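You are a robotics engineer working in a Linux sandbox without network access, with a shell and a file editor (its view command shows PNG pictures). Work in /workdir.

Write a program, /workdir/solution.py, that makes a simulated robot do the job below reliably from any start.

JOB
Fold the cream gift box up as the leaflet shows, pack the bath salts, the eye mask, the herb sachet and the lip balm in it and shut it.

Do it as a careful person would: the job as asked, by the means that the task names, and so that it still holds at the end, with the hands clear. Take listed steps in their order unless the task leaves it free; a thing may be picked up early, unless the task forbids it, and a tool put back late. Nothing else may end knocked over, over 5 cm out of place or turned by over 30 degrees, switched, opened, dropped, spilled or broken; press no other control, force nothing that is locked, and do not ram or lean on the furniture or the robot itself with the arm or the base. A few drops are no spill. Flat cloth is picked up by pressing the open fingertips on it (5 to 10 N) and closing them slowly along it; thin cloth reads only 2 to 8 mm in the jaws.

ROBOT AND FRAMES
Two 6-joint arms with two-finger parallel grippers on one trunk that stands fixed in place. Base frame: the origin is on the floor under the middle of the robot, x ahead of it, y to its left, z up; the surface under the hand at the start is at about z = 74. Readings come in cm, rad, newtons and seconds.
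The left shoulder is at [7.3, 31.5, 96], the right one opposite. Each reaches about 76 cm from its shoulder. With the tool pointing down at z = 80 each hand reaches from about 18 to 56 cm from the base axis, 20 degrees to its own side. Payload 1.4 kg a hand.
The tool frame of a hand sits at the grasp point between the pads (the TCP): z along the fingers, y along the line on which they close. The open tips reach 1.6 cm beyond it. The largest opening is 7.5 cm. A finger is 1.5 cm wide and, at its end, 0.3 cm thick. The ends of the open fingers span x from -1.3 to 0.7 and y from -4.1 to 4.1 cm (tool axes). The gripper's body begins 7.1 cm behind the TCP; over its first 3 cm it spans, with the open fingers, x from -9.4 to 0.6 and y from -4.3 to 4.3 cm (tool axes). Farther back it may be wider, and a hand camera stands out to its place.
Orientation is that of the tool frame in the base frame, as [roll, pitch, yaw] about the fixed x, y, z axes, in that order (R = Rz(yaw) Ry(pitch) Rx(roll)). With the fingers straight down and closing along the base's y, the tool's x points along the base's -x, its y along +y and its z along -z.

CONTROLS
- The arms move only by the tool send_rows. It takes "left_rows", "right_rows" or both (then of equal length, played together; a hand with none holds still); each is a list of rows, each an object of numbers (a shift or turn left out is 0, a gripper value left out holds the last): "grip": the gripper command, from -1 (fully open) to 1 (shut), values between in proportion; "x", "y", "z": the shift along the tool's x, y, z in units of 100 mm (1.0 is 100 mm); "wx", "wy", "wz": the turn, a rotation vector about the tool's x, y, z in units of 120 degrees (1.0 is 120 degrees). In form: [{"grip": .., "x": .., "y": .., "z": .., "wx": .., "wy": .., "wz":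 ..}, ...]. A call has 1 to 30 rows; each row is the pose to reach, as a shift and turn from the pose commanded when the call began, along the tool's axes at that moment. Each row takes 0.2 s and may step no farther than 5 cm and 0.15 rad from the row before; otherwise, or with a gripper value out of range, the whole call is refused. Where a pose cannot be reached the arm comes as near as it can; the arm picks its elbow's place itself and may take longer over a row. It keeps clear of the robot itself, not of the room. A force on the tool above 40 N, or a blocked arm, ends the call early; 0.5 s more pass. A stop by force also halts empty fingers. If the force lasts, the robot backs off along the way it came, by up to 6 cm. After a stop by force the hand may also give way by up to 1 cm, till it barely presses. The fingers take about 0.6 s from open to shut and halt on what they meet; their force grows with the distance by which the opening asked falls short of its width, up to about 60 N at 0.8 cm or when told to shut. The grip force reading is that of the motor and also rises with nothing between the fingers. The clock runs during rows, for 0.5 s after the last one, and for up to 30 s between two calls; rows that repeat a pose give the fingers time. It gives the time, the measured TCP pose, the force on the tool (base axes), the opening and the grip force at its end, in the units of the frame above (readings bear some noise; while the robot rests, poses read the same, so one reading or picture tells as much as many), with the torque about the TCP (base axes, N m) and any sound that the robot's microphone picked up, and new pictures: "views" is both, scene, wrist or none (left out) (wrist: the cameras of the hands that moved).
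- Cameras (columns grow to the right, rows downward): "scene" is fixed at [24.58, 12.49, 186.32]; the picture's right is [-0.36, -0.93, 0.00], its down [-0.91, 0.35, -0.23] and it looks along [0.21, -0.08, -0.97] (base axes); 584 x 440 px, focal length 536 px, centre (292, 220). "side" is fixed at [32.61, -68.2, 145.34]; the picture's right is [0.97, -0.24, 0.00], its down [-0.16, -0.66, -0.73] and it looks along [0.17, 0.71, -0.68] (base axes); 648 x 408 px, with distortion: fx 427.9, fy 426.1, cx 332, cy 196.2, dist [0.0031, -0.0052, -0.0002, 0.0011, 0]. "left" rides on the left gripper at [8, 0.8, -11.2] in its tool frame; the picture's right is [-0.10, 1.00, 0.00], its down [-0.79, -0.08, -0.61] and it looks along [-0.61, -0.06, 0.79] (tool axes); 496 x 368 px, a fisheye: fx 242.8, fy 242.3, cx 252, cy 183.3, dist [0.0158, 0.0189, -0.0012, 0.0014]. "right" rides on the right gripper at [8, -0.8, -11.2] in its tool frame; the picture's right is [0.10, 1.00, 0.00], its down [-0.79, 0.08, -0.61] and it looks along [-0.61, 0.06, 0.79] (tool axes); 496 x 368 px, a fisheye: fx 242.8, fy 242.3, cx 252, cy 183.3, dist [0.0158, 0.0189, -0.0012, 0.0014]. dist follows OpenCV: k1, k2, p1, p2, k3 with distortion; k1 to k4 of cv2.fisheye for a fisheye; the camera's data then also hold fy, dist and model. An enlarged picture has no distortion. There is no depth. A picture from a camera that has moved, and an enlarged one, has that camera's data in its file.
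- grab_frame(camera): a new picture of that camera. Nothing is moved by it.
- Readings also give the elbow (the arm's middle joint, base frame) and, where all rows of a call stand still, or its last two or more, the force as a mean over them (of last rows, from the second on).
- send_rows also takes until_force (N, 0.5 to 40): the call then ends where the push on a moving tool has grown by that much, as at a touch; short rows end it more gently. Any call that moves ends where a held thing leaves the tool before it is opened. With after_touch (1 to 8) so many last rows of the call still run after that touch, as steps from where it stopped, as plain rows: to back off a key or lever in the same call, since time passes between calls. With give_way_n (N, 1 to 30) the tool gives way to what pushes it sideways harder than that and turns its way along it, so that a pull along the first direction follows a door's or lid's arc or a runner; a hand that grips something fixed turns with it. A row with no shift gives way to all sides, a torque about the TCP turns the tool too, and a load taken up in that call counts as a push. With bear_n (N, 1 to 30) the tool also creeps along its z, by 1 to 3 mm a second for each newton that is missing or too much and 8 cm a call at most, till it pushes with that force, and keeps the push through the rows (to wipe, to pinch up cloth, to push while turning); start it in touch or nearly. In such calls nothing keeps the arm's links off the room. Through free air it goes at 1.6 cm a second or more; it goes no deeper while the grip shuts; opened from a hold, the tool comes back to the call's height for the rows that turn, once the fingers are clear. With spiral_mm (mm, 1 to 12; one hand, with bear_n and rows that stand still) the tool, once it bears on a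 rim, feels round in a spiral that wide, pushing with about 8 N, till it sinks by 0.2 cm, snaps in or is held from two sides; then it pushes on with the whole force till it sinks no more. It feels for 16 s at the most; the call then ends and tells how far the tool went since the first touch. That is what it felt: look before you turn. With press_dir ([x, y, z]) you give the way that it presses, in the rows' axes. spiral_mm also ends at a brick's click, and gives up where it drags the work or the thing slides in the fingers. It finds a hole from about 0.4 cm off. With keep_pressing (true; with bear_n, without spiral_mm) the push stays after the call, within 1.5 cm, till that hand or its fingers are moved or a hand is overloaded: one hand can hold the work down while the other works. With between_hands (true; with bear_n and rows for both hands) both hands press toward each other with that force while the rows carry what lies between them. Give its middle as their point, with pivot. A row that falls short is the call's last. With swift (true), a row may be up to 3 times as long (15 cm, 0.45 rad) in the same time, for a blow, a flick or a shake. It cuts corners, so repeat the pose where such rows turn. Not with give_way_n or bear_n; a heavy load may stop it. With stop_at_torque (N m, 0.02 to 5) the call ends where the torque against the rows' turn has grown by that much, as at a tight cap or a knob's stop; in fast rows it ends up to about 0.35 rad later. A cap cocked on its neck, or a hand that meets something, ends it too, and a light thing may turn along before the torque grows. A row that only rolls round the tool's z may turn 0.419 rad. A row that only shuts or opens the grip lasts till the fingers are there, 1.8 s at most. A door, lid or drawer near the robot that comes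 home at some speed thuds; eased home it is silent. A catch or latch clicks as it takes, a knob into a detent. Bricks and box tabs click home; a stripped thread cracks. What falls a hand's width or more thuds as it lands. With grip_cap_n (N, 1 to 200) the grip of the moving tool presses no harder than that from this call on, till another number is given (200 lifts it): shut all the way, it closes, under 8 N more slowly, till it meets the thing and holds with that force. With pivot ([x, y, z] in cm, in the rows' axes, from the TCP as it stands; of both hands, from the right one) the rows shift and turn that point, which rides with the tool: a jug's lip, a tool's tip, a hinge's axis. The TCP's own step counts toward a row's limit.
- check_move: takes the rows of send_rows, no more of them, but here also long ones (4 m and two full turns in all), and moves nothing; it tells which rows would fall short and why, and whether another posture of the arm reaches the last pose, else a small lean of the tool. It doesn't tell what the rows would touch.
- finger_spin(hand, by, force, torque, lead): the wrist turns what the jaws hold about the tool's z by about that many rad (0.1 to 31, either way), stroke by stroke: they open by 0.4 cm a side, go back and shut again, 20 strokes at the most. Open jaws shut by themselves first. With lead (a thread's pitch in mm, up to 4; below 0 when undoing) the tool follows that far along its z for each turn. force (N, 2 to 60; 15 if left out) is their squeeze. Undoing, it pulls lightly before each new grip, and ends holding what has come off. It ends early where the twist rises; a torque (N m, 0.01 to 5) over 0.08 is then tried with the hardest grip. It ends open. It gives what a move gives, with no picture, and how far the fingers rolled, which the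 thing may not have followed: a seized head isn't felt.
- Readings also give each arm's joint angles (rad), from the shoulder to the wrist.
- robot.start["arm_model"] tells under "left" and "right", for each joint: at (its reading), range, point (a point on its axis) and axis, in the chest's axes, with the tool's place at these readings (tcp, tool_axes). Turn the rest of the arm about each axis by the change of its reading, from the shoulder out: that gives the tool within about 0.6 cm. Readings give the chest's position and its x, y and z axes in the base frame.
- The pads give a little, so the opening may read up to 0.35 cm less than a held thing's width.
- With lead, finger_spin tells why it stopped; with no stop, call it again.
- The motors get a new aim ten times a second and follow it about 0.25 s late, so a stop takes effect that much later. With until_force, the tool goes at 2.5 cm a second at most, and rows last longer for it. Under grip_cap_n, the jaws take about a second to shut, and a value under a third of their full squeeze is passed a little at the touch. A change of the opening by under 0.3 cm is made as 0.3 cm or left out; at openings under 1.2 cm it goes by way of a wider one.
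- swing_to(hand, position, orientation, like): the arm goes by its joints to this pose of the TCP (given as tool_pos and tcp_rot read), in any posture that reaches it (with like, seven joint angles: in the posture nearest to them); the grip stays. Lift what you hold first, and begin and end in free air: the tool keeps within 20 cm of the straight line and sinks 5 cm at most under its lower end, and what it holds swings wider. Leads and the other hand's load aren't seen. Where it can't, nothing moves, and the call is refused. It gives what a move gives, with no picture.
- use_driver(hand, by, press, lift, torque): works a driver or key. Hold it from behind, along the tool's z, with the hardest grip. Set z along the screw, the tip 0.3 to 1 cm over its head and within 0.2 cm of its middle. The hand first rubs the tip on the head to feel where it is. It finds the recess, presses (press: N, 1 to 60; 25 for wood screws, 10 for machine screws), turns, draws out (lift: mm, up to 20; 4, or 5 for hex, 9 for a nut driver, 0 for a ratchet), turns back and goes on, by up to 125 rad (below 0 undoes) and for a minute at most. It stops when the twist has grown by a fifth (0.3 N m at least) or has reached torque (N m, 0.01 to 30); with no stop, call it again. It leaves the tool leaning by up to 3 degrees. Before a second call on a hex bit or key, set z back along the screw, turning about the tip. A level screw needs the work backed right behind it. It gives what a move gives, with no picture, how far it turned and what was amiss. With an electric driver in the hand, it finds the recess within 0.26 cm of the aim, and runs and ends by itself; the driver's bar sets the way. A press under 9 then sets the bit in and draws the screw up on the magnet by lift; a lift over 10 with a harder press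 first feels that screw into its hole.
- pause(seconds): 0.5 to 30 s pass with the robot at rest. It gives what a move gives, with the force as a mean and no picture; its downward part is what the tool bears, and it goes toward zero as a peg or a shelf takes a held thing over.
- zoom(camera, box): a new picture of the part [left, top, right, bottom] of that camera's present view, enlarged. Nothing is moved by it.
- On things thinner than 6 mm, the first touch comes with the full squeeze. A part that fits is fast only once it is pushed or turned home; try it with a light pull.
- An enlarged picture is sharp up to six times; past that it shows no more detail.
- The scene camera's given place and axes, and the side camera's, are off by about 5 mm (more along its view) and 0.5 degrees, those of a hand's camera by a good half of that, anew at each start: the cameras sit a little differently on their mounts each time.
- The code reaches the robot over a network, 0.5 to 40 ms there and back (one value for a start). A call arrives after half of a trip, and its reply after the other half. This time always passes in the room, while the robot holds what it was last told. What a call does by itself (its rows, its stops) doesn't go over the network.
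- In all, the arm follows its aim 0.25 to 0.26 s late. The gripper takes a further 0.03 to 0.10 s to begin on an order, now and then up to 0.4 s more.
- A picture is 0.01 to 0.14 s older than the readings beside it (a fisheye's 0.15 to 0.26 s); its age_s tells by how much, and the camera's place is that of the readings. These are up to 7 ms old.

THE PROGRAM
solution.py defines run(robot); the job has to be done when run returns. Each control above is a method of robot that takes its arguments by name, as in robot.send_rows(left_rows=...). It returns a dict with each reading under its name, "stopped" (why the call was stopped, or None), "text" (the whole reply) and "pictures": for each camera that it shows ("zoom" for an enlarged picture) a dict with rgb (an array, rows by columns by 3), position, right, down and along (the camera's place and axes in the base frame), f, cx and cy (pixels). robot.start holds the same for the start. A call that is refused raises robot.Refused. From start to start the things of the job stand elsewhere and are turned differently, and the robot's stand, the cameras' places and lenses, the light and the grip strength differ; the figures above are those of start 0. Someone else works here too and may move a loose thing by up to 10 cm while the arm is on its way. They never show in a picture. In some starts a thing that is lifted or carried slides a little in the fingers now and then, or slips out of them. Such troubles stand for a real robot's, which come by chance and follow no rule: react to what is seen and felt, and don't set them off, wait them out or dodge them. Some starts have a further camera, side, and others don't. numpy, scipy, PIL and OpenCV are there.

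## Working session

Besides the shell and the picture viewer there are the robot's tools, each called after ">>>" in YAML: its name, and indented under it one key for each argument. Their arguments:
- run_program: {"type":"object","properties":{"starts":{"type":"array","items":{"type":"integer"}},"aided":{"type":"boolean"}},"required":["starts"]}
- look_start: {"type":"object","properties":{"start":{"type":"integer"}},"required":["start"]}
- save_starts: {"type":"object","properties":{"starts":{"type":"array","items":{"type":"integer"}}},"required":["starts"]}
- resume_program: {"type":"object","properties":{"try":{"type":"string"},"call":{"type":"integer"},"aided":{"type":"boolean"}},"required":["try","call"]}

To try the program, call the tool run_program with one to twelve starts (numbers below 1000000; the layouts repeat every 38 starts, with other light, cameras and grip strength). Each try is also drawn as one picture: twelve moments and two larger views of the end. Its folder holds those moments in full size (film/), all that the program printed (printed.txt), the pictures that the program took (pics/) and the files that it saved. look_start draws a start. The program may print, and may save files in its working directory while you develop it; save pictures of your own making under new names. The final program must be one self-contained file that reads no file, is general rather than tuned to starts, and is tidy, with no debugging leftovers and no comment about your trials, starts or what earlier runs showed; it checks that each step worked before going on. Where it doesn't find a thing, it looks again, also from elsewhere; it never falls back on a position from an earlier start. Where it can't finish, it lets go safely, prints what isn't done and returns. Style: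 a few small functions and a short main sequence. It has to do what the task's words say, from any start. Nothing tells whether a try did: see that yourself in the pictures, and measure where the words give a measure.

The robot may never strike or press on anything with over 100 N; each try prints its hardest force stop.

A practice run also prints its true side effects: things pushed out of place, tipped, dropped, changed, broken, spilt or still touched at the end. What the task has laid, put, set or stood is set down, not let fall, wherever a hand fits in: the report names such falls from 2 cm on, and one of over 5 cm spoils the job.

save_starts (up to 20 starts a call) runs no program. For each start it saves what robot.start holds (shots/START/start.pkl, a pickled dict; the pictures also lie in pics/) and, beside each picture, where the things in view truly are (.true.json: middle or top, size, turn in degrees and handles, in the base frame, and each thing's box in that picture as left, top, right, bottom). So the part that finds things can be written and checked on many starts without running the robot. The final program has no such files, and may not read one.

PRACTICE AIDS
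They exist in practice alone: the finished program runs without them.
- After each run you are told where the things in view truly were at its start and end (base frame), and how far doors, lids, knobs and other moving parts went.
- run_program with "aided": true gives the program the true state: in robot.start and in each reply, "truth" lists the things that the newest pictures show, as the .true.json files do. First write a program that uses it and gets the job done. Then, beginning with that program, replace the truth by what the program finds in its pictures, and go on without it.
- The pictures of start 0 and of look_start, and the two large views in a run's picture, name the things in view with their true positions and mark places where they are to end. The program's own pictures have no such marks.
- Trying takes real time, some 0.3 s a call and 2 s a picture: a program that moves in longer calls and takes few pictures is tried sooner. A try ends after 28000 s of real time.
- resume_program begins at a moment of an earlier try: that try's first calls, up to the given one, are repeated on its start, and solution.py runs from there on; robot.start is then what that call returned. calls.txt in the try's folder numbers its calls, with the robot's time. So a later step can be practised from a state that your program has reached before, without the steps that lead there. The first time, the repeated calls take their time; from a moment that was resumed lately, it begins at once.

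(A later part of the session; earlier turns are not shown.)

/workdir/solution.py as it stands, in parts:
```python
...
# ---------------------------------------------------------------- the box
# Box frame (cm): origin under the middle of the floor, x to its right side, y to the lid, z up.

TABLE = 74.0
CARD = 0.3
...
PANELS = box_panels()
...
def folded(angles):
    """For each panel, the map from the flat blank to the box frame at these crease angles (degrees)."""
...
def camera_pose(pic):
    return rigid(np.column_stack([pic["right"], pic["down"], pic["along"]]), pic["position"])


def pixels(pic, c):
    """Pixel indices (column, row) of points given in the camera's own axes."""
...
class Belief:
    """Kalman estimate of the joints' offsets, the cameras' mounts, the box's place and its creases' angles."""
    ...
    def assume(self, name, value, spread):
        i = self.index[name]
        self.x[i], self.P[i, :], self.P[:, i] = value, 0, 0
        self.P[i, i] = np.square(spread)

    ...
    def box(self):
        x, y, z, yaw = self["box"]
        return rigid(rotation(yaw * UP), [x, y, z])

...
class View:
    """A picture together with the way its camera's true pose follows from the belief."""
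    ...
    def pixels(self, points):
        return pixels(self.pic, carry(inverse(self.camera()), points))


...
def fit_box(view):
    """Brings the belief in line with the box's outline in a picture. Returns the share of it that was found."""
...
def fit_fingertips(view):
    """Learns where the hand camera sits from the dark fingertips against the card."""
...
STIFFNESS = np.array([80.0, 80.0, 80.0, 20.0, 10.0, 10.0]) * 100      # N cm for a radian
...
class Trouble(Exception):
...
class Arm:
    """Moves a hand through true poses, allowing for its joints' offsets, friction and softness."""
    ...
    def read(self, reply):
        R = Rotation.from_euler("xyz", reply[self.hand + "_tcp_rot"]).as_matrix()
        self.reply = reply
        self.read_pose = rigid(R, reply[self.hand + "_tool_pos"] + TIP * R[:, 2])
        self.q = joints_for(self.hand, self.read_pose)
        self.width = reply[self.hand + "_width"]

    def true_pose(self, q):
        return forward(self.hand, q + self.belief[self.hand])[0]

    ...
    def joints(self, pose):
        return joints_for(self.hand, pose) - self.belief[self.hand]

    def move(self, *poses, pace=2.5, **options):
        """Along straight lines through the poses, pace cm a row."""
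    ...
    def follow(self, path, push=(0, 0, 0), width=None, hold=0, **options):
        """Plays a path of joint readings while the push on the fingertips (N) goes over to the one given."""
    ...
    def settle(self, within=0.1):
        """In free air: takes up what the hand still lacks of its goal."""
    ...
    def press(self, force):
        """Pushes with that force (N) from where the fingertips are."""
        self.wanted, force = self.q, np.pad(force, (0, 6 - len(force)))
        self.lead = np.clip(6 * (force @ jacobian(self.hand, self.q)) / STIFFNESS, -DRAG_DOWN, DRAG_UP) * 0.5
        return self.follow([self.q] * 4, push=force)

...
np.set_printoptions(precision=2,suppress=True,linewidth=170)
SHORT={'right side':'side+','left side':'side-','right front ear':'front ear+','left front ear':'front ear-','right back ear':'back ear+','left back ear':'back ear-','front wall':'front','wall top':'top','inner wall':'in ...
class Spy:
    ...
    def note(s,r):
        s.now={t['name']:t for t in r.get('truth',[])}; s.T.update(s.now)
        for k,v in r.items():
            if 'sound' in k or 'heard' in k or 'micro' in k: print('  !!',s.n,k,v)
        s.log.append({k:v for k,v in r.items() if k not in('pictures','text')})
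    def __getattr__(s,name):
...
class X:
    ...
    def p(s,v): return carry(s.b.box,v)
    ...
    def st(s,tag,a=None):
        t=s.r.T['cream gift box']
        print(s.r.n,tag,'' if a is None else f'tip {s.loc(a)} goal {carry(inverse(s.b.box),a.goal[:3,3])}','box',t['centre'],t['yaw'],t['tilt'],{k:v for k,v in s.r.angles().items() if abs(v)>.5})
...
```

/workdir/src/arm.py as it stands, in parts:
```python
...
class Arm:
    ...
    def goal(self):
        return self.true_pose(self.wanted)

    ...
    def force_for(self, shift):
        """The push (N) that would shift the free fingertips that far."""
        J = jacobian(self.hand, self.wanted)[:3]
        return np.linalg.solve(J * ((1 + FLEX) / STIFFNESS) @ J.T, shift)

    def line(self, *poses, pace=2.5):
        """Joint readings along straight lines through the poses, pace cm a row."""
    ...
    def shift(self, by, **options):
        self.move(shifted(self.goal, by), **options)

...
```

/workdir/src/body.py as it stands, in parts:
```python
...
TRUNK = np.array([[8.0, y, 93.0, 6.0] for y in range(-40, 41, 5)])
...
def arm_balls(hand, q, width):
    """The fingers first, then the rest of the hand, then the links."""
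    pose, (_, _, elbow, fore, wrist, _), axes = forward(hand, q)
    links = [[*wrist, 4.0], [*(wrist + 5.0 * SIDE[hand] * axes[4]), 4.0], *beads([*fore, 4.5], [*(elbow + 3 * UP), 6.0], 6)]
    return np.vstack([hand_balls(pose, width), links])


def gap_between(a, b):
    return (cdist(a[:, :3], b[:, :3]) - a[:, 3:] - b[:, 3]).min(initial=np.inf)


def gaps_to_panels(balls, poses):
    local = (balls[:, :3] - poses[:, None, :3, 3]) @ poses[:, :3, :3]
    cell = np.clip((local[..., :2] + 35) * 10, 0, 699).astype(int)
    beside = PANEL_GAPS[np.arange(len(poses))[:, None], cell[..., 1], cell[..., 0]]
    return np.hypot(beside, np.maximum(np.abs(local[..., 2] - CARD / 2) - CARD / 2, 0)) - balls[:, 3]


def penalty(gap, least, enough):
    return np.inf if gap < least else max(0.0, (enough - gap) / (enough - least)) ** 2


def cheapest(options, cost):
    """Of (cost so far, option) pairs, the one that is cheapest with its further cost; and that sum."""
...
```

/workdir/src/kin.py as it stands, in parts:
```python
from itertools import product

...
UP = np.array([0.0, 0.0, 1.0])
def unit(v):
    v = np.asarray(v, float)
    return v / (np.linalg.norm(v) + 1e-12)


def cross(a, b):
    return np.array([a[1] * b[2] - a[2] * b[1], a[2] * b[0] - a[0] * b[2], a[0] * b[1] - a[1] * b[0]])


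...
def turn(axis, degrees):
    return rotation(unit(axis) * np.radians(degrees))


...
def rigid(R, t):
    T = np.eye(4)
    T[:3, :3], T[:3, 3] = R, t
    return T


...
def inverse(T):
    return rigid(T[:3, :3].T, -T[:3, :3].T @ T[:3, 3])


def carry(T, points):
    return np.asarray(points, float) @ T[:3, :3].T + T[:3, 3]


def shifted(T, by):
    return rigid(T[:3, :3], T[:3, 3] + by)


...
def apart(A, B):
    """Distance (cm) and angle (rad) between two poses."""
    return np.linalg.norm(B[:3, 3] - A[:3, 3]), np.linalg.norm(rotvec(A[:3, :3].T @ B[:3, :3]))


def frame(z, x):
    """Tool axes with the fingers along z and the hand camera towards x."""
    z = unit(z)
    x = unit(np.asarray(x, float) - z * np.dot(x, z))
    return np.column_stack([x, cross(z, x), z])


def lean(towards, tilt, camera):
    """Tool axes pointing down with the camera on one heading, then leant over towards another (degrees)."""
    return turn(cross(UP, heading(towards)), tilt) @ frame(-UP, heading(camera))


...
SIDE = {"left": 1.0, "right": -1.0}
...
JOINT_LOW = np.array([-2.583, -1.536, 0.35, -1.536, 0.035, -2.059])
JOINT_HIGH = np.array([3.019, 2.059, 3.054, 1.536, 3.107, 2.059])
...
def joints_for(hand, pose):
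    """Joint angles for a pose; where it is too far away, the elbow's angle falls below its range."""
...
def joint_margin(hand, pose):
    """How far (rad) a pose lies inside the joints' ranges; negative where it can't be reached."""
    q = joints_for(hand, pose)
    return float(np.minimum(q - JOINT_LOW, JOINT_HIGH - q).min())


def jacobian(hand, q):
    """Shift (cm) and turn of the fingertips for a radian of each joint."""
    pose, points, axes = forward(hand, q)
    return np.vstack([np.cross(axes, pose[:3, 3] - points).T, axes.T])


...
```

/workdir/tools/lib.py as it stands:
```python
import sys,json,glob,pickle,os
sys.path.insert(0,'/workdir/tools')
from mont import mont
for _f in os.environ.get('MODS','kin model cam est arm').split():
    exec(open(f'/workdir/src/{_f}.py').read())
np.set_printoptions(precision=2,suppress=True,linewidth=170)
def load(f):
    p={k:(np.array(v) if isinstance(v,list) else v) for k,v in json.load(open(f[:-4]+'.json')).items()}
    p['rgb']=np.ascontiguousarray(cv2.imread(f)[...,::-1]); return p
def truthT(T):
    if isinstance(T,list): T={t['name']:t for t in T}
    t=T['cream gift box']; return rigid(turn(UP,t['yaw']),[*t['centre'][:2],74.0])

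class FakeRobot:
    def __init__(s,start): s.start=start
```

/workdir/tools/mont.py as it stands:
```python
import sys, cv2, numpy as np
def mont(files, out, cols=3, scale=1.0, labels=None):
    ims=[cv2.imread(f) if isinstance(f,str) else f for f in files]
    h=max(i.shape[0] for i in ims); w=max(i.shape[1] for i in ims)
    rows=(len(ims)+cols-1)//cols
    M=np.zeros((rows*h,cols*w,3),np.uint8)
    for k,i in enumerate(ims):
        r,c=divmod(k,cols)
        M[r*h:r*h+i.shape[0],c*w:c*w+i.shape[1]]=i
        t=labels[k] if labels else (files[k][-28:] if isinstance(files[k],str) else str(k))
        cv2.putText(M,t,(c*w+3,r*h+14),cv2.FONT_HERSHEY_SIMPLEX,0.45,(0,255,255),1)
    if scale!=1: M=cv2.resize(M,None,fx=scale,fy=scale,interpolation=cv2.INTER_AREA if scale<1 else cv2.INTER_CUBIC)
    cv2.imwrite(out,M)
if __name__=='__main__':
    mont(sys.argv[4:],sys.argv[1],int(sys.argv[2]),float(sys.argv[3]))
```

```bash
cd /workdir && cat > src/plan.py <<'E'


# ---------------------------------------------------------------- choosing postures and ways

Step = namedtuple("Step", "pose width angles axes squeeze", defaults=(np.eye(3), 0.0))
Step.__doc__ = """A hand's pose in the box frame, its opening, the creases' angles by then, the pushed panel's axes
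(along its crease, out from it, into it) and a force to keep up towards that crease."""

PIN_FORCE = 27.0
RISE = np.array([0.0, -1.0, 0.3, 0.5, 0.0, 0.0])      # the joints' turns that lift a hand


class Work:
    """The robot and what it knows of its workplace."""

    def __init__(self, robot):
        self.robot, self.belief = robot, Belief()
        self.arms = [Arm(robot, hand, self.belief) for hand in SIDE]
        self.things = np.zeros((0, 4))

    def other(self, arm):
        return self.arms[arm is self.arms[0]]

    def panels(self, angles):
        return self.belief.box @ np.array(list(folded({**self.belief.angles, **angles}).values()))

    def turned(self, vector):
        return self.belief.box[:3, :3] @ vector


def bulk(arm):
    return arm_balls(arm.hand, arm.wanted + arm.belief[arm.hand], arm.width)


def awkward(work, hand, q, width, panels, touching=(), others=(), push=None):
    """What speaks against a posture (infinite if it can't be taken), and the room that it takes up."""
    aim = q if push is None else q + push @ jacobian(hand, q)[:3] / STIFFNESS
    margin = np.min([q - JOINT_LOW, JOINT_HIGH - q, aim - JOINT_LOW + 0.05, JOINT_HIGH - aim + 0.05] / np.array([1, 1, 1.8, 1, 1, 0.8]))
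    cost = penalty(margin, 0.04, 0.25)
    if cost == np.inf:
        return cost, None
    balls = arm_balls(hand, q, width)
    gaps = gaps_to_panels(balls, panels)
    gaps[np.resize([name in touching for name in PANELS], len(gaps)), :2 * len(FINGER)] += 1.2
    table = balls[:, 2] - balls[:, 3] - TABLE + (np.arange(len(balls)) < 2 * len(FINGER))
    cost += penalty(min(gaps.min(), table.min()), 0.3, 1.3) + penalty(gap_between(balls, work.things), 0.7, 2.5)
    if push is not None:
        balls = np.vstack([arm_balls(hand, aim, width)[:-4], balls])
    return cost + penalty(gap_between(balls[:-4], np.vstack([TRUNK, *others])), 1.0, 3.5), balls


def stroke_cost(work, arm, steps, touching, others=(), force=8.0):
    """The same for a whole stroke, judged by some of its steps."""
    total, room = 0.0, []
    for step in steps:
        push = work.turned(step.axes @ [0, -step.squeeze, 0.0 if step.squeeze else force])
        cost, balls = awkward(work, arm.hand, joints_for(arm.hand, work.belief.box @ step.pose), step.width,
                              work.panels(step.angles), touching, others, push)
        if cost == np.inf:
            return cost, None
        total, room = max(total, cost) + 0.2 * min(total, cost), room + [balls]
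    return total, room


def choose_pin(work, arm, wish, steps, others):
    """Where and how a hand best presses the floor down, out of the way of a stroke."""
    panels = np.vstack([work.panels(step.angles) for step in steps])
    options = [(np.sum((np.array([x, y]) - wish) ** 2) / 60 + (tilt / 50) ** 2 + abs(camera) / 900, (x, y, way, tilt, camera))
               for x, y, way, tilt, camera in product((-5.5, -3, 0, 3, 5.5), (-5, -2.5, 0, 2.5, 5), range(60, 181, 20),
                                                      (12, 22, 31, 40), (0, -45, 45, -90, 90, 180))]

    def pose(x, y, way, tilt, camera):
        return rigid(lean(SIDE[arm.hand] * way, tilt, SIDE[arm.hand] * way + camera), carry(work.belief.box, [x, y, CARD]))

    best, cost = cheapest(options, lambda option: awkward(work, arm.hand, joints_for(arm.hand, pose(*option)), 0, panels,
                                                          ("floor",), others, -PIN_FORCE * UP)[0])
    return best and inverse(work.belief.box) @ pose(*best), cost


def share_out(work, options, keys, touching, wish):
    """Which arm works, with which option, and the other one's pin. keys(option) gives telling steps of the work."""
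    plans = []
    for arm in work.arms:
        option, cost = cheapest(options, lambda option: stroke_cost(work, arm, keys(option), touching)[0])
        if option:
            steps = keys(option)
            pin, more = choose_pin(work, work.other(arm), wish, steps, stroke_cost(work, arm, steps, touching)[1])
            plans.append((cost + more, arm, option, pin))
    cost, *plan = min(plans, key=lambda plan: plan[0], default=[np.inf])
    if cost == np.inf:
        raise Trouble("the hands find no room for it")
    return plan


def ways(arm, pose):
    """Paths to a pose, the shortest first: straight up, across in an arch, straight down."""
    for arch, up, down in product((0.0, 0.15, 0.3, 0.5), (6, 2, 0), (6, 2, 0)):
        first = arm.line(shifted(arm.goal, up * UP), pace=2.0)
        last = [arm.joints(shifted(pose, h * UP)) for h in np.linspace(down, 0, down // 2 + 1)]
        turns = np.abs(last[0] - first[-1]) + 2 * arch * np.abs(RISE)
        part = np.linspace(0, 1, int((turns / [0.075, 0.075, 0.1, 0.1, 0.12, 0.13]).max()) + 2)[1:-1, None]
        yield first + list(first[-1] + part * (last[0] - first[-1]) + arch * np.sin(np.pi * part) * RISE) + last


def travel(work, arm, pose, width=None, touching=()):
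    """Takes a hand through free air to a pose."""
    panels, others = work.panels({}), [bulk(work.other(arm))]
    for path in ways(arm, pose):
        near = [min(apart(arm.true_pose(q), end)[0] for end in (arm.goal, pose)) < 3 for q in path]
        if all(awkward(work, arm.hand, q + work.belief[arm.hand], arm.width if width is None else width, panels,
                       PANELS if close else touching, others)[0] < (np.inf if close else 2.5) for q, close in zip(path, near)):
            return arm.follow(path, width=None if width is None or abs(width - arm.width) < 0.3 else width)
    raise Trouble(f"the {arm.hand} arm finds no clear way")


def park(work, arm):
    side = SIDE[arm.hand]
    travel(work, arm, rigid(lean(0, 0, side * 140), [25, side * 43, 94]))


def pin_down(work, arm, pin):
    pose = work.belief.box @ pin
    travel(work, arm, shifted(pose, 1.5 * UP), 0)
    arm.settle()
    arm.move(pose, pace=0.5)
    arm.press(-PIN_FORCE * UP)


def let_go(work, arm):
    arm.follow([arm.wanted] * 3)
    arm.shift(1.5 * UP)
    park(work, arm)


def sweep(work, arm, steps, offset=0.0, most=15.0, pace=0.6):
    """Pushes a panel through the steps, adding force for as long as the fingertips lag."""
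    force, width = np.zeros(3), arm.width
    for step in steps:
        axes = work.turned(step.axes)
        force[1] = -step.squeeze or force[1]
        arm.move(shifted(work.belief.box @ step.pose, offset), pace=pace, push=axes @ force,
                 width=None if abs(step.width - width) < 0.3 else (width, step.width))
        width = step.width
        force += 0.7 * arm.force_for(axes @ (arm.lack @ axes * [1, not step.squeeze, 1])) @ axes
        force *= min(1.0, max(most, step.squeeze + 3) / np.linalg.norm(force))
        work.note(arm, step, force)
E
cat > src/fold.py <<'E'


# ---------------------------------------------------------------- folding

Flap = namedtuple("Flap", "shares out end spots force first")
FLAPS = {   # how a bend is shared among its creases, the way out, its free end, places along that, the grip on it (N), the first lift
    "side+": Flap({"side+": 1.0}, (1, 0, 0), 13.5, (-4, 0, 4), 12.0, 23),
    "side-": Flap({"side-": 1.0}, (-1, 0, 0), 13.5, (-4, 0, 4), 12.0, 23),
    "front": Flap({"front": 0.62, "top": 0.2, "inner": 0.18}, (0, -1, 0), 18.08, (0,), 6.0, 36),
    "back": Flap({"back": 0.53, "lid": 0.39, "flap": 0.08}, (0, 1, 0), 31.62, (-3, 0, 3), 5.0, 36),
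}
TAPER = 14.0        # degrees between a finger's back and the tool's axis
OVERBEND = 142      # a little past the most that a crease bends; only so it stays near a right angle
CREEP = 5.0         # seconds for which a bend is held


def stages(*stops, by):
    """Evenly spaced values through the stops, each a row of numbers; the first column changes by at most `by`."""
    rows = [np.array(stops[0], float)]
    for a, b in zip(stops, stops[1:]):
        rows += list(np.linspace(a, b, int(abs(b[0] - a[0]) / by) + 2)[1:])
    return rows


def flap_step(flap, option, angles, roll, depth, squeeze=0.0):
    """Shut fingers, rolled inward, with their back on a flap's free end and their tips `depth` past it."""
    spot, camera, pitch = option
    out = np.array(flap.out, float)
    along = cross(out, UP)
    panel = folded(angles)[list(flap.shares)[-1]]
    axes = panel[:3, :3] @ np.column_stack([along, out, UP])
    R = turn(along, roll) @ turn(out, pitch) @ frame(-UP, camera * along)
    down = turn(along, roll + TAPER) @ -UP
    past = down if down @ axes[:, 2] < 0 else -axes[:, 1]
    tip = carry(panel, flap.end * out + spot * along) + depth * past + 0.2 * turn(along, roll) @ out
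    return Step(rigid(R, tip), 0.0, angles, axes, squeeze)


def bent(flap, now, total):
    """A flap's angles when it is bent on from the present ones to that total."""
    more = total - sum(now[name] for name in flap.shares)
    return {name: now[name] + share * more for name, share in flap.shares.items()}


def end_height(flap, angles):
    return carry(folded(angles)[list(flap.shares)[-1]], flap.end * np.array(flap.out))[2]


def prise_steps(flap, option, now, harder=0.0):
    """A flap that lies flat is raised by friction on its edge; one that has begun to stand, a good deal farther."""
    total, gap = sum(now[name] for name in flap.shares), end_height(flap, now)
    if gap < 0.25:
        rows = stages((total, 4), (7, 4), (flap.first, flap.first - 4), by=flap.first / 3.5)
    else:
        rows = stages((total, 0), (45, 0), by=11)
    return [flap_step(flap, option, bent(flap, now, a), roll, max(gap, 0), flap.force + harder) for a, roll in rows + rows[-1:]]


def prise(work, arm, steps):
    """Sets the fingertips on the table before the flap's end, pushes on that end and rises with it."""
    start, out = work.belief.box @ steps[0].pose, work.turned(unit(steps[0].axes[:, 1] * [1, 1, 0]))
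    travel(work, arm, shifted(start, 1.0 * out + 1.0 * UP), 0)
    arm.settle(0.07)
    arm.move(shifted(start, 0.9 * out - 0.15 * UP), pace=0.3, push=-UP)
    start[2, 3] = arm.pose[2, 3]
    arm.move(start, pace=0.25, push=-3 * out - UP)
    arm.follow([arm.wanted] * 4, push=-steps[0].squeeze * out - UP)
    offset = arm.pose[:3, 3] - (work.belief.box @ steps[0].pose)[:3, 3]
    work.note(arm, steps[0], offset)
    sweep(work, arm, steps[1:], offset, pace=0.3)
    work.robot.pause(seconds=CREEP)
    arm.shift(2.0 * out, pace=0.5)


def push_over(work, arm, steps, back, most):
    """Pushes a panel along the steps, holds it there, and lets it spring back along the last `back` of them."""
    start = work.belief.box @ steps[0].pose
    travel(work, arm, shifted(start, -0.8 * work.turned(unit(steps[0].axes[:, 2] * [1, 1, 0]))), steps[0].width)
    arm.settle()
    sweep(work, arm, steps + steps[-1:], most=most)
    work.robot.pause(seconds=CREEP)
    arm.move(*[work.belief.box @ step.pose for step in steps[:-back - 1:-1]], pace=1.0)


def side_steps(flap, option, now):
    rows = stages((bent(flap, now, 0) and now[list(flap.shares)[0]], 7.0), (60, 4.0), (75, 0.0), (OVERBEND, 0.0), by=17)
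    return [flap_step(flap, option, bent(flap, now, a), 0, min(1.3, end_height(flap, now) - 0.2), squeeze) for a, squeeze in rows]


def flap_options(flap):
    return [((pitch / 30) ** 2 + abs(spot) / 40, (spot, camera, pitch))
            for spot, camera, pitch in product(flap.spots, (1, -1), (0, -12, 12, -24, 24, -33, 33))]


def fold_side(work, name):
    flap, flat = FLAPS[name], {name: 0.0}

    def keys(option):
        return prise_steps(flap, option, flat)[::4] + side_steps(flap, option, {name: 20.0})[::-2]

    arm, option, pin = share_out(work, flap_options(flap), keys, (name,), np.array(flap.out[:2]) * 2)
    holder = work.other(arm)
    pin_down(work, holder, pin)
    holder.follow([holder.wanted] * 2, push=work.turned(5.0 * np.array(flap.out)) - PIN_FORCE * UP)
    for attempt in range(6):
        work.look(arm)
        now = work.belief.angles
        if now[name] > 72:
            break
        if now[name] < 13:
            prise(work, arm, prise_steps(flap, option, now))
        else:
            push_over(work, arm, side_steps(flap, option, now), 6, 15.0)
    park(work, arm)
    let_go(work, holder)


def ear_steps(name, option, now):
    """Shut fingers that reach a little way down the ear's outer face, and go round its crease."""
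    side, (_, _, out, _) = PANELS[name][0], PANELS[name]
    s, R = np.sign(PANELS[side][2][0]), lean(*option)
    steps = []
    for a, upright in stages((now[name] - 10, now[side]), (now[name] + 15, 87), (OVERBEND + 5, 87), by=20):
        angles = {name: a, side: upright}
        panel = folded(angles)[name]
        axes = panel[:3, :3] @ np.column_stack([cross([*out, 0], UP), [*out, 0], UP])
        reach = np.linalg.norm(axes[:, 2] @ R * [1.2, 0.6, 0.0])
        middle = carry(panel, [s * 13.28, out[1] * 10.7, -reach])
        steps.append(Step(rigid(R, middle + R @ [0.5, 0, 1.3]), 0.0, angles, axes))
    return steps


def fold_ear(work, name):
    options = [((tilt / 30) ** 2, (way, tilt, camera)) for way, tilt, camera
               in product(range(0, 360, 45), (0, 12, 24, 33), range(0, 360, 30)) if tilt or not way]
    s, e = np.sign(PANELS[name][3][0])
    arm, option, pin = share_out(work, options, lambda option: ear_steps(name, option, work.belief.angles)[::-2], (name,), np.array([2 * s, 2 * e]))
    holder = work.other(arm)
    pin_down(work, holder, pin)
    for attempt in range(3):
        work.look(arm)
        if work.belief.angles[name] > 70:
            break
        push_over(work, arm, ear_steps(name, option, work.belief.angles), 6, 8.0)
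    park(work, arm)
    let_go(work, holder)
E
sed -i 's/^from itertools import product/from collections import namedtuple\nfrom itertools import product/' src/kin.py
cat > src/dev.py <<'E'


import pickle, base64, time
np.set_printoptions(precision=2,suppress=True,linewidth=170)
SHORT={'right side':'side+','left side':'side-','right front ear':'front ear+','left front ear':'front ear-','right back ear':'back ear+','left back ear':'back ear-','front wall':'front','wall top':'top','inner wall':'inner','back wall':'back','lid':'lid','right lid wing':'wing+','left lid wing':'wing-','lid flap':'flap'}
class Spy:
    def __init__(s,robot): s.r=robot; s.start=robot.start; s.T={}; s.n=0; s.log=[]; s.Refused=robot.Refused; s.clock=0; s.note(robot.start)
    def note(s,r):
        s.now={t['name']:t for t in r.get('truth',[])}; s.T.update(s.now); s.clock=r.get('clock',s.clock); s.last=r
        for k,v in r.items():
            if any(w in k for w in('sound','heard','micro','click','thud')): print('  !!',s.n,k,v)
        s.log.append({'n':s.n,**{k:v for k,v in r.items() if k not in('pictures','text')}})
    def __getattr__(s,name):
        def f(**kw):
            r=getattr(s.r,name)(**kw); s.n+=1; s.note(r); return r
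        return f
    def angles(s,T=None): return {SHORT[n[15:]]:t['now'] for n,t in (T or s.now).items() if 'now' in t and n[15:] in SHORT}
def brief(d): return ' '.join(f"{k.replace(' ear','E').replace('front','f').replace('back','b').replace('side','s')}={v:.0f}" for k,v in d.items() if abs(v)>.5)
class Dev(Work):
    verbose=True
    def __init__(s,robot):
        Work.__init__(s,Spy(robot)); s.views=[]; s.marks={}; s.t0=time.time()
        s.cams={k:{a:b for a,b in v.items() if a!='rgb'}|{'shape':v['rgb'].shape} for k,v in robot.start.get('pictures',{}).items()}
        if STATE:
            d=pickle.loads(base64.b64decode(STATE)); s.belief.x,s.belief.P,s.things,s.cams,s.robot.n,s.robot.T=d['x'],d['P'],d['things'],d['cams'],d['n'],d['T']
            for a,v in zip(s.arms,d['arms']): a.__dict__.update(v)
            s.__dict__.update(d.get('more',{}))
    def mark(s,name):
        s.marks[name]=dict(x=s.belief.x.copy(),P=s.belief.P.copy(),things=s.things,cams=s.cams,n=s.robot.n,T=dict(s.robot.T),arms=[{k:v for k,v in a.__dict__.items() if k not in('robot','belief')} for a in s.arms],
            more={k:v for k,v in s.__dict__.items() if k in('edge','gifts','board','leaflet','packed')})
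        t=s.robot.T.get('cream gift box',{})
        print(f'== {name} call {s.robot.n} t={s.robot.clock:.0f} real {time.time()-s.t0:.0f} box',t.get('centre'),t.get('yaw'),t.get('tilt'),brief(s.robot.angles(s.robot.T)))
    def save(s): pickle.dump(dict(log=s.robot.log,marks=s.marks,views=s.views),open('log.pkl','wb'))
    def zoom(s,cam='scene',c=(0,3,2),half=15):
        pic=s.cams[cam]; P=carry(s.belief.box,c)
        u=pixels(pic,carry(inverse(camera_pose(pic)),P)); k=half*pic['f']/np.linalg.norm(P-pic['position']); H,W=pic['shape'][:2]
        return s.robot.zoom(camera=cam,box=[int(v) for v in (max(0,u[0]-k*W/H),max(0,u[1]-k),min(W,u[0]+k*W/H),min(H,u[1]+k))])['pictures']['zoom']
    def sync(s):
        t=s.robot.T['cream gift box']; y=np.radians(t['yaw']); y+=2*np.pi*round((s.belief['box'][3]-y)/2/np.pi)
        s.belief.assume('box',[*t['centre'][:2],74,y],[.05,.05,.02,.007])
        for k,v in s.robot.angles(s.robot.T).items(): s.belief.assume(k,v,.3)
    def keep(s,pic,arm=None):
        s.views.append(dict(pic=pic,hand=arm and arm.hand,x=s.belief.x.copy(),P=s.belief.P.copy(),n=s.robot.n,T=dict(s.robot.T),arms=[{k:v for k,v in a.__dict__.items() if k not in('robot','belief')} for a in s.arms]))
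    def look(s,arm=None):
        s.sync()
    def local(s,a): return carry(inverse(s.belief.box),a.pose[:3,3])
    def note(s,arm,step,force):
        if s.verbose:
            A=s.robot.angles(); print('  ',s.robot.n,' '.join(f"{v:.0f}>{A.get(k,np.nan):.0f}" for k,v in step.angles.items()),s.local(arm),'lack',s.belief.box[:3,:3].T@arm.lack,'F',force.round(1))
    def calibrate(s,a):
        sg=SIDE[a.hand]
        for k,(v,R) in enumerate((((0,0,14),lean(sg*140,15,sg*160)),((-4,-sg*2,7),lean(sg*120,35,sg*120)),((5,-sg*2,7),lean(sg*70,20,sg*70)))):
            T=rigid(R,carry(s.belief.box,v))
            if joint_margin(a.hand,T)<.08: print('skip',k); continue
            travel(s,a,T,7.5 if k==0 else 0); a.follow([a.wanted],hold=2)
            view=View(s.belief,s.robot.grab_frame(camera=a.hand)['pictures'][a.hand],a); fit_fingertips(view); fit_box(view)
        print(a.hand,(s.belief[a.hand]*1000).round(0),s.belief[a.hand+' camera'][:3]); park(s,a)
    def begin(s):
        s.sync(); t=s.robot.T['gift board']
        s.things=np.array([[*(np.array(t['centre'])+turn(UP,t['yaw'])@[x,y,0.6]),2.0] for x in(-4.5,-1.5,1.5,4.5) for y in np.arange(-13,13.1,2.6)])
        for a in s.arms: park(s,a)
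        for a in s.arms: s.calibrate(a)
        s.zoom(); s.sync()
_share=share_out
def share_out(*a):
    t=time.time(); p=_share(*a); print('  plan',p[0].hand,p[1],'pin',p[2][:2,3],(-p[2][:3,2]).round(2),p[2][:3,0].round(1),f'{time.time()-t:.1f}s'); return p
def steps_run(robot,todo):
    w=Dev(robot); names=[n for n,_ in todo]
    try:
        for name,f in todo[names.index(FROM)+1 if FROM else 0:]:
            f(w); w.mark(name)
            if name==UNTIL: break
    except Trouble as e: print('TROUBLE',e); w.mark('trouble')
    finally: w.save()
E
cat > tools/mk.py <<'E'
"""mk.py main.py [until] [run from]"""
import sys,glob,pickle,base64,py_compile,os
mods=os.environ.get('MODS','kin model cam est arm body plan fold').split()
a=sys.argv[1:]+[None]*4
src=''.join(open(f'/workdir/src/{m}.py').read() for m in mods)+open('/workdir/src/dev.py').read()+'\n'+open('/workdir/src/'+a[0]).read()
state=None
if a[2]:
    d=sorted(glob.glob('/workdir/runs/%03d_*'%int(a[2])))[0]; m=pickle.load(open(d+'/log.pkl','rb'))['marks'][a[3]]
    state=base64.b64encode(pickle.dumps(m)); print(os.path.basename(d),'call',m['n'])
open('/workdir/solution.py','w').write(src+f'\nUNTIL={a[1]!r}\nFROM={a[3]!r}\nSTATE={state!r}\n'); py_compile.compile('/workdir/solution.py',doraise=True)
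E
cat > src/m1.py <<'E'
def run(robot):
    steps_run(robot,[('begin',Dev.begin)]+[(n,lambda w,n=n:fold_side(w,n)) for n in('side-','side+')]
      +[(n.replace(' ',''),lambda w,n=n:fold_ear(w,n)) for n in('front ear-','front ear+','back ear-','back ear+')])
E
cat > tools/fake.py <<'E'
"""dry run of solution.py with an ideal robot: fake.py START"""
import sys,json,pickle,numpy as np,copy
from scipy.spatial.transform import Rotation as Ro
class Fake:
    Refused=RuntimeError
    def __init__(s,start):
        s.start=pickle.load(open(f'/workdir/shots/{start}/start.pkl','rb')); s.truth=json.load(open(f'/workdir/shots/{start}/pics/000_scene.true.json'))['things']
        s.start['truth']=s.truth; s.st={k:v for k,v in s.start.items() if k not in('pictures','text')}
    def send_rows(s,**kw):
        n=0
        for h in('left','right'):
            if h+'_rows' in kw:
                n=len(kw[h+'_rows']); assert n<=30
                r=kw[h+'_rows'][-1]; R=Ro.from_euler('xyz',s.st[h+'_tcp_rot'])
                s.st[h+'_tool_pos']=np.array(s.st[h+'_tool_pos'])+R.apply([r['x']*10,r['y']*10,r['z']*10])
                s.st[h+'_tcp_rot']=(R*Ro.from_rotvec(np.radians(120)*np.array([r['wx'],r['wy'],r['wz']]))).as_euler('xyz')
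                if 'grip' in r: s.st[h+'_width']=(1-r['grip'])*3.75
        s.st['clock']+=.2*n+.5
        return dict(s.st,stopped=None)
    def pause(s,seconds): s.st['clock']+=seconds; return dict(s.st,stopped=None)
    def grab_frame(s,camera): return dict(s.start)
    def zoom(s,camera,box): return dict(s.st,pictures={'zoom':s.start['pictures'][camera]})
E
cat > tools/t6.py <<'E'
import os; os.environ['MODS']='kin model cam est arm body plan fold'
from lib import *
from fake import Fake
import time
STATE=None
exec(open('src/dev.py').read())
for s in map(int,sys.argv[1:]):
    w=Dev(Fake(s)); w.sync(); print(s,w.belief['box']); t=w.robot.T['gift board']
    w.things=np.array([[*(np.array(t['centre'])+turn(UP,t['yaw'])@[x,y,0.6]),2.0] for x in(-4.5,-1.5,1.5,4.5) for y in np.arange(-13,13.1,2.6)])
    for a in w.arms: park(w,a)
    w.verbose=False
    def look(arm,w=w):
        n=w.cur; seq=[0,7,18,81] if 'side' in n else [0,81]; w.belief.assume(n,seq[w.k],1); w.k+=1
    w.look=look
    for n in ('side-','side+','front ear-','front ear+','back ear-','back ear+'):
        w.cur,w.k=n,0
        try: (fold_side if 'side' in n else fold_ear)(w,n)
        except Trouble as e: print(n,e); break
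    print(w.robot.n,w.robot.clock)
E
python3 tools/t6.py 13 15 2
```

```text
13 [43.2  -8.8  74.   -3.11]Traceback (most recent call last):
  File "/workdir/tools/t6.py", line 8, in <module>
    w=Dev(Fake(s)); w.sync(); print(s,w.belief['box']); t=w.robot.T['gift board']
                                                          ~~~~~~~~~^^^^^^^^^^^^^^
KeyError: 'gift board'
```

```bash
cd /workdir && python3 - <<'E'
import re
s=open('src/dev.py').read()
s=s.replace("""        s.sync(); t=s.robot.T['gift board']
        s.things=np.array([[*(np.array(t['centre'])+turn(UP,t['yaw'])@[x,y,0.6]),2.0] for x in(-4.5,-1.5,1.5,4.5) for y in np.arange(-13,13.1,2.6)])
""","""        s.sync(); s.true_board()
""")
s=s.replace("    def begin(s):","""    def true_board(s):
        g=np.array([s.robot.T[n]['centre'] for n in('bath salts','eye mask','lip balm','herb sachet')]); a=unit((g[3]-g[0])*[1,1,0]); c=g.mean(0)*[1,1,0]
        s.things=np.array([[*(c+y*a+x*cross(UP,a)+75.2*UP),2.0] for x in(-4.5,-1.5,1.5,4.5) for y in np.arange(-13,13.1,2.6)])
    def begin(s):""")
open('src/dev.py','w').write(s)
s=open('tools/t6.py').read()
s=re.sub(r"; t=w.robot.T\['gift board'\]\n.*\n","; w.true_board()\n",s)
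open('tools/t6.py','w').write(s)
E
python3 tools/t6.py 13 15 2
```

```text
13 [43.2  -8.8  74.   -3.11]Traceback (most recent call last):
  File "/workdir/tools/t6.py", line 16, in <module>
    try: (fold_side if 'side' in n else fold_ear)(w,n)
         ~~~~~~~~~~~~~~~~~~~~~~~~~~~~~~~~~~~~~~~~^^^^^
  File "<string>", line 101, in fold_side
  File "<string>", line 87, in share_out
  File "<string>", line 75, in choose_pin
  File "<string>", line 54, in cheapest
  File "<string>", line 75, in <lambda>
  File "<string>", line 43, in awkward
  File "<string>", line 40, in gaps_to_panels
IndexError: index 15 is out of bounds for axis 0 with size 15
```

```bash
cd /workdir && sed -i 's/PANEL_GAPS\[np.arange(len(poses))\[:, None\], /PANEL_GAPS[np.arange(len(poses))[:, None] % len(PANELS), /' src/body.py && python3 tools/t6.py 13 15 2
```

```text
13 [43.2  -8.8  74.   -3.11]
side- the right arm finds no clear way
24 52.3
15 [41.4  -5.6  74.    3.07]
side+ the left arm finds no clear way
65 123.20000000000002
2 [ 36.   -15.1   74.    -2.86]
side- the right arm finds no clear way
25 52.4
```

```bash
cd /workdir && python3 - <<'E'
s=open('src/plan.py').read()
a=s.index('def ways('); b=s.index('def park(')
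s=s[:a]+'''def way(arm, pose, up, arch, down):
    """Joint readings that lead to a pose: straight up, across in an arch, straight down."""
    first = arm.line(shifted(arm.goal, up * UP), pace=2.0)
    last = [arm.joints(shifted(pose, h * UP)) for h in np.linspace(down, 0, down // 2 + 1)]
    turns = np.abs(last[0] - first[-1]) + 2 * arch * np.abs(RISE)
    part = np.linspace(0, 1, int((turns / [0.075, 0.075, 0.1, 0.1, 0.12, 0.13]).max()) + 2)[1:-1, None]
    return first + list(first[-1] + part * (last[0] - first[-1]) + arch * np.sin(np.pi * part) * RISE) + last


def travel(work, arm, pose, width=None):
    """Takes a hand through free air to a pose."""
    panels, others = work.panels({}), [bulk(work.other(arm))]
    widths = (arm.width, arm.width if width is None else width)
    ends = np.array([arm.goal[:3, 3], pose[:3, 3]])

    def cost(option):
        path, total = way(arm, pose, *option), 0.0
        for q, opening in zip(path, np.linspace(*widths, len(path))):
            at_end = np.linalg.norm(ends - arm.true_pose(q)[:3, 3], axis=1).min() < 2.5
            total += awkward(work, arm.hand, q + work.belief[arm.hand], opening, panels, PANELS if at_end else (), others)[0]
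            if total == np.inf:
                break
        return total

    best, _ = cheapest([(4 * arch + 0.1 * (abs(up - 6) + abs(down - 6)), (up, arch, down))
                        for up, arch, down in product((12, 6, 2, 0), (0.0, 0.15, 0.3, 0.5), (12, 6, 2, 0))], cost)
    if not best:
        raise Trouble(f"the {arm.hand} arm finds no clear way")
    arm.follow(way(arm, pose, *best), width=widths if abs(widths[1] - widths[0]) > 0.3 else None)


'''+s[b:]
open('src/plan.py','w').write(s)
open('tools/dry.py','w').write('''import os,sys,json,pickle,glob
sys.path.insert(0,'/workdir/tools')
from fake import Fake
from mont import mont
for _f in os.environ.get('MODS','kin model cam est arm body plan fold').split()+['dev']:
    exec(compile(open(f'/workdir/src/{_f}.py').read(),f'/workdir/src/{_f}.py','exec'),globals())
STATE=None
''')
s=open('tools/t6.py').read()
s="exec(open('/workdir/tools/dry.py').read())\n"+s[s.index('for s in map'):]
open('tools/t6.py','w').write(s)
E
python3 tools/t6.py 13 15 2
```

```text
13 [43.2  -8.8  74.   -3.11]
  plan right (0, -1, 12) pin [ 0.  -2.5] [ 0.38 -0.34  0.86] [-0.7 -0.7 -0. ] 0.9s
side- the right arm finds no clear way
24 49.5
15 [41.4  -5.6  74.    3.07]
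  plan right (4, 1, 12) pin [ 3. -0.] [ 0.5  -0.14  0.86] [-0.3 -1.  -0. ] 1.7s
  plan left (0, 1, 0) pin [-5.5 -2.5] [-0.12  0.17  0.98] [ 0.2  1.  -0.1] 5.3s
side+ the left arm finds no clear way
65 119.00000000000003
2 [ 36.   -15.1   74.    -2.86]
  plan right (0, -1, 0) pin [ 3.  -2.5] [ 0.3  -0.22  0.93] [-0.6 -0.8 -0. ] 2.5s
side- the right arm finds no clear way
25 50.19999999999999
```

```bash
cd /workdir && cat >> src/dev.py <<'E'
def explain(work,hand,q,width,others=()):
    B=arm_balls(hand,q,width); g=gaps_to_panels(B,work.panels({})); k=np.unravel_index(g.argmin(),g.shape)
    return f"margin {np.minimum(q-JOINT_LOW,JOINT_HIGH-q)} panel {list(PANELS)[k[0]]} ball {k[1]} {g.min():.1f} table {(B[:,2]-B[:,3]-TABLE).min():.1f} things {gap_between(B,work.things):.1f} trunk {gap_between(B[:-4],TRUNK):.1f} other {[round(gap_between(B[:-4],o),1) for o in others]}"
_travel=travel
def travel(work,arm,pose,width=None):
    try: _travel(work,arm,pose,width)
    except Trouble as e:
        if 'clear way' in str(e):
            for T in(arm.goal,pose): print('   ',T[:3,3],explain(work,arm.hand,joints_for(arm.hand,T),arm.width,[bulk(work.other(arm))]))
        raise
E
python3 tools/t6.py 13 15 2
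```

```text
13 [43.2  -8.8  74.   -3.11]
  plan right (0, -1, 12) pin [ 0.  -2.5] [ 0.38 -0.34  0.86] [-0.7 -0.7 -0. ] 1.0s
    [50.65 -7.45 70.82] margin [2.67 1.17 1.29 1.43 1.44 0.19] panel floor ball 24 -0.9 table -2.5 things 13.9 trunk 21.4 other [np.float64(2.2)]
    [58.02 -8.28 75.02] margin [ 2.76  0.55 -0.12  0.17  1.33  0.26] panel side- ball 17 1.5 table 2.2 things 16.8 trunk 34.7 other [np.float64(12.5)]
side- the right arm finds no clear way
24 49.5
15 [41.4  -5.6  74.    3.07]
  plan right (4, 1, 12) pin [ 3. -0.] [ 0.5  -0.14  0.86] [-0.3 -1.  -0. ] 1.7s
  plan left (0, 1, 0) pin [-5.5 -2.5] [-0.12  0.17  0.98] [ 0.2  1.  -0.1] 5.4s
    [25. 43. 94.] margin [2.16 1.44 1.04 0.31 1.54 0.93] panel inner ball 2 28.6 table 21.2 things 26.3 trunk 10.7 other [np.float64(38.2)]
    [26.74 -4.57 75.01] margin [1.96 1.16 1.05 0.66 1.48 1.48] panel side+ ball 2 2.0 table 2.2 things 21.7 trunk 9.7 other [np.float64(-1.9)]
side+ the left arm finds no clear way
65 119.00000000000003
2 [ 36.   -15.1   74.    -2.86]
  plan right (0, -1, 0) pin [ 3.  -2.5] [ 0.3  -0.22  0.93] [-0.6 -0.8 -0. ] 2.4s
    [ 41.65 -13.09  70.76] margin [2.68 1.4  0.85 1.48 1.52 0.43] panel floor ball 3 -0.4 table -2.2 things 14.8 trunk 14.7 other [np.float64(0.6)]
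    [ 50.25 -11.01  75.02] margin [2.71 1.05 0.83 0.59 1.54 0.45] panel side- ball 15 1.6 table 2.2 things 11.9 trunk 29.5 other [np.float64(13.0)]
side- the right arm finds no clear way
25 50.19999999999999
```

```bash
cd /workdir && cat >> tools/dry.py <<'E'
Arm.q=property(lambda s: s.wanted if hasattr(s,'wanted') else joints_for(s.hand,s.read_pose))
E
python3 - <<'E'
s=open('/workdir/src/fold.py').read()
s=s.replace("""        return prise_steps(flap, option, flat)[::4] + side_steps(flap, option, {name: 20.0})[::-2]
""","""        start = flap_step(flap, option, flat, 0, 0)
        return ([start._replace(pose=shifted(start.pose, 1.5 * np.array(flap.out) + UP), squeeze=0.1)]
                + prise_steps(flap, option, flat)[::5] + side_steps(flap, option, {name: 20.0})[::-2])
""")
open('/workdir/src/fold.py','w').write(s)
E
python3 tools/t6.py 13 15 2
```

```text
13 [43.2  -8.8  74.   -3.11]
  plan right (0, -1, 24) pin [ 0.  -2.5] [ 0.38 -0.34  0.86] [-0.7 -0.7 -0. ] 1.2s
  plan left (4, 1, 0) pin [0. 5.] [0.13 0.63 0.77] [ 1.  -0.2  0. ] 5.0s
  plan left (315, 12, 60) pin [-3.   2.5] [0.41 0.32 0.86] [ 0.6 -0.8 -0. ] 2.5s
  plan left (0, 0, 210) pin [0. 0.] [-0.3   0.57  0.77] [ 0.4  0.8 -0.5] 3.1s
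  plan right (0, 0, 270) pin [0. 0.] [ 0.35 -0.14  0.93] [-0.4 -0.9 -0. ] 0.8s
  plan right (0, 0, 300) pin [0. 0.] [-0.11 -0.5   0.86] [ 0.6 -0.7 -0.4] 3.3s
174 340.3999999999996
15 [41.4  -5.6  74.    3.07]
  plan right (4, 1, 24) pin [ 0.  -2.5] [ 0.42 -0.3   0.86] [ 0.6  0.8 -0. ] 1.3s
  plan left (0, 1, 0) pin [-5.5 -2.5] [-0.12  0.17  0.98] [ 0.2  1.  -0.1] 5.8s
    [25. 43. 94.] margin [2.16 1.44 1.04 0.31 1.54 0.93] panel inner ball 2 28.6 table 21.2 things 26.3 trunk 10.7 other [np.float64(37.7)]
    [26.74 -4.57 75.01] margin [1.96 1.16 1.05 0.66 1.48 1.48] panel side+ ball 2 2.0 table 2.2 things 21.7 trunk 9.7 other [np.float64(-1.7)]
side+ the left arm finds no clear way
50 96.5
2 [ 36.   -15.1   74.    -2.86]
  plan right (0, -1, 0) pin [ 3.  -2.5] [ 0.3  -0.22  0.93] [-0.6 -0.8 -0. ] 2.6s
  plan right (0, 1, 0) pin [-3.  0.] [-0.23 -0.46  0.86] [ 0.4 -0.9 -0.4] 4.4s
  plan right (0, 0, 90) pin [0. 0.] [ 0.36 -0.53  0.77] [-0.3 -0.8 -0.5] 2.8s
  plan left (0, 0, 240) pin [3. 0.] [-0.16  0.62  0.77] [1.  0.2 0. ] 3.4s
  plan right (0, 0, 270) pin [-3.  0.] [ 0.21 -0.31  0.93] [-0.8 -0.6 -0. ] 0.9s
  plan right (0, 0, 270) pin [0. 0.] [-0.04 -0.37  0.93] [ 0.6 -0.7 -0.3] 3.5s
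174 347.9999999999997/workdir/src/plan.py:155: RuntimeWarning: divide by zero encountered in scalar divide
  force *= min(1.0, max(most, step.squeeze + 3) / np.linalg.norm(force))
```

```bash
cd /workdir && python3 - <<'E'
s=open('/workdir/src/plan.py').read()
s=s.replace("""    if push is not None:
        balls = np.vstack([arm_balls(hand, aim, width)[:-4], balls])
    return cost + penalty(gap_between(balls[:-4], np.vstack([TRUNK, *others])), 1.0, 3.5), balls
""","""    if push is not None:
        balls = np.vstack([arm_balls(hand, aim, width)[:-LINKS], balls])
    gap = min([gap_between(balls[:-LINKS], TRUNK)] + [gap_between(balls, other) for other in others])
    return cost + penalty(gap, 1.0, 3.5), balls
""")
s=s.replace("force *= min(1.0, max(most, step.squeeze + 3) / np.linalg.norm(force))","force /= max(1.0, np.linalg.norm(force) / max(most, step.squeeze + 3))")
open('/workdir/src/plan.py','w').write(s)
s=open('/workdir/src/body.py').read()
s=s.replace("TRUNK = ","LINKS = 6           # how many of an arm's balls make up its forearm\nTRUNK = ").replace("6.0], 6)]","6.0], LINKS)]")
open('/workdir/src/body.py','w').write(s)
E
python3 tools/t6.py 15 && python3 tools/mk.py m1.py
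```

```text
15 [41.4  -5.6  74.    3.07]
  plan right (4, 1, 24) pin [ 0.  -2.5] [ 0.42 -0.3   0.86] [ 0.6  0.8 -0. ] 1.4s
  plan left (0, 1, 0) pin [-3.  5.] [-0.16  0.62  0.77] [ 0.6  0.7 -0.5] 6.0s
  plan left (270, 12, 240) pin [0.  2.5] [0.37 0.36 0.86] [ 0.7 -0.7 -0. ] 2.9s
  plan left (0, 0, 240) pin [ 3. -0.] [-0.16  0.62  0.77] [1.  0.2 0. ] 3.7s
  plan right (0, 0, 60) pin [0. 0.] [ 0.36 -0.1   0.93] [-0.3 -1.  -0. ] 3.7s
  plan right (0, 0, 300) pin [ 3. -0.] [-0.16 -0.34  0.93] [ 0.9 -0.4  0. ] 3.3s
174 331.5999999999995
```

>>> run_program:
  starts: [13]
  aided: true

```text
start 13: the program ran to its end; ended at 54 s after 25 calls; force stops 1, the hardest at 44 N; side effects: gift box is still touched; picture: runs/031_start13/film.png
truly, at the start (base frame, cm): cream gift box middle [43.2, -8.8, 74.1], turned -178.0 degrees; bath salts middle [74.2, 24.4, 76.2], turned 116.0 degrees; cream gift box inside top [43.2, -9.0, 74.3], turned -178.0 degrees; eye mask middle [67.0, 21.8, 76.1], turned 111.0 degrees; herb sachet middle [53.1, 15.7, 76.1], turned 110.0 degrees; lip balm middle [60.2, 18.4, 76.2], turned 117.0 degrees; cream gift box right side middle [32.1, -9.2, 74.1], turned to 0.0 degrees (shut 90.0, open 0.0); cream gift box right front ear middle [31.7, 1.3, 74.1], turned to -0.0 degrees (shut 90.0, open 0.0); cream gift box right back ear middle [32.4, -19.5, 74.1], turned to 0.0 degrees (shut 90.0, open 0.0); cream gift box front wall middle [42.8, 1.5, 74.1], turned to -0.0 degrees (shut 90.0, open 0.0); cream gift box back wall middle [43.5, -19.2, 74.1], turned to -0.0 degrees (shut 90.0, open 0.0); cream gift box inner wall middle [42.6, 7.1, 74.1], turned to 0.0 degrees (shut 90.0, open 0.0); cream gift box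 wall top middle [42.7, 4.3, 74.1], turned to -0.0 degrees (shut 90.0, open 0.0); cream gift box right lid wing middle [33.8, -29.7, 74.1], turned to 0.0 degrees (shut 90.0, open 0.0); cream gift box left side middle [54.3, -8.4, 74.1], turned to 0.0 degrees (shut 90.0, open 0.0); cream gift box lid middle [43.9, -29.0, 74.1], turned to 0.0 degrees (shut 90.0, open 0.0)
truly, at the end (base frame, cm): cream gift box middle [43.3, -8.9, 74.2], turned -178.0 degrees; bath salts middle [74.2, 24.4, 76.2], turned 116.0 degrees; cream gift box inside top [43.3, -9.0, 74.3], turned -178.0 degrees; eye mask middle [67.0, 21.8, 76.1], turned 111.0 degrees; herb sachet middle [53.1, 15.7, 76.1], turned 110.0 degrees; lip balm middle [60.2, 18.4, 76.2], turned 117.0 degrees; cream gift box front wall middle [42.9, 1.5, 74.2], turned to 0.0 degrees (shut 90.0, open 0.0); cream gift box wall top middle [42.8, 4.3, 74.2], turned to -0.0 degrees (shut 90.0, open 0.0); cream gift box right side middle [32.2, -9.3, 74.2], turned to 0.0 degrees (shut 90.0, open 0.0); cream gift box left side middle [54.4, -8.5, 74.2], turned to 0.0 degrees (shut 90.0, open 0.0); cream gift box back wall middle [43.6, -19.2, 74.2], turned to 0.0 degrees (shut 90.0, open 0.0); cream gift box inner wall middle [42.7, 7.0, 74.2], turned to -0.0 degrees (shut 90.0, open 0.0); cream gift box right front ear middle [31.8, 1.2, 74.2], turned to 0.0 degrees (shut 90.0, open 0.0); cream gift box left front ear middle [54.0, 2.0, 74.2], turned to 0.0 degrees (shut 90.0, open 0.0); cream gift box right back ear middle [32.5, -19.6, 74.2], turned to 0.0 degrees (shut 90.0, open 0.0); cream gift box left back ear middle [54.7, -18.8, 74.2], turned to 0.0 degrees (shut 90.0, open 0.0)
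truly, parts that move: cream gift box right side turns from 90 (shut) to 0 (open) degrees: 0 at the start, 0 to 0 on the way, 0 at the end; cream gift box right front ear turns from 90 (shut) to 0 (open) degrees: -0 at the start, -0 to -0 on the way, 0 at the end; cream gift box right back ear turns from 90 (shut) to 0 (open) degrees: 0 at the start, 0 to 0 on the way, 0 at the end; cream gift box front wall turns from 90 (shut) to 0 (open) degrees: -0 at the start, -0 to -0 on the way, 0 at the end; cream gift box back wall turns from 90 (shut) to 0 (open) degrees: -0 at the start, -0 to -0 on the way, 0 at the end; cream gift box inner wall turns from 90 (shut) to 0 (open) degrees: 0 at the start, 0 to 0 on the way, -0 at the end; cream gift box wall top turns from 90 (shut) to 0 (open) degrees: -0 at the start, -0 to -0 on the way, -0 at the end; cream gift box right lid wing turns from 90 (shut) to 0 (open) degrees: 0 at the start, 0 to 0 on the way, 0 at the end
skip 0
left [  8. -22.  50. -61.  -9.  16.] [-0.04  0.13  0.3 ]
right [ 16.  48. -63.  75.  77.   9.] [-0.24  0.12 -0.45]
== begin call 20 t=42 real 30 box [43.2, -8.8, 74.1] -178.0 0 
  plan right (0, -1, 24) pin [ 0.  -2.5] [ 0.38 -0.34  0.86] [-0.7 -0.7 -0. ] 1.1s
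TROUBLE a move was stopped: stopped in row 8 (left hand): the force on the tool passed its limit at 44 N (the readings are from after the stop); the commanded pose is now the measured one
== trouble call 25 t=54 real 40 box [43.3, -8.9, 74.2] -178.0 0
```

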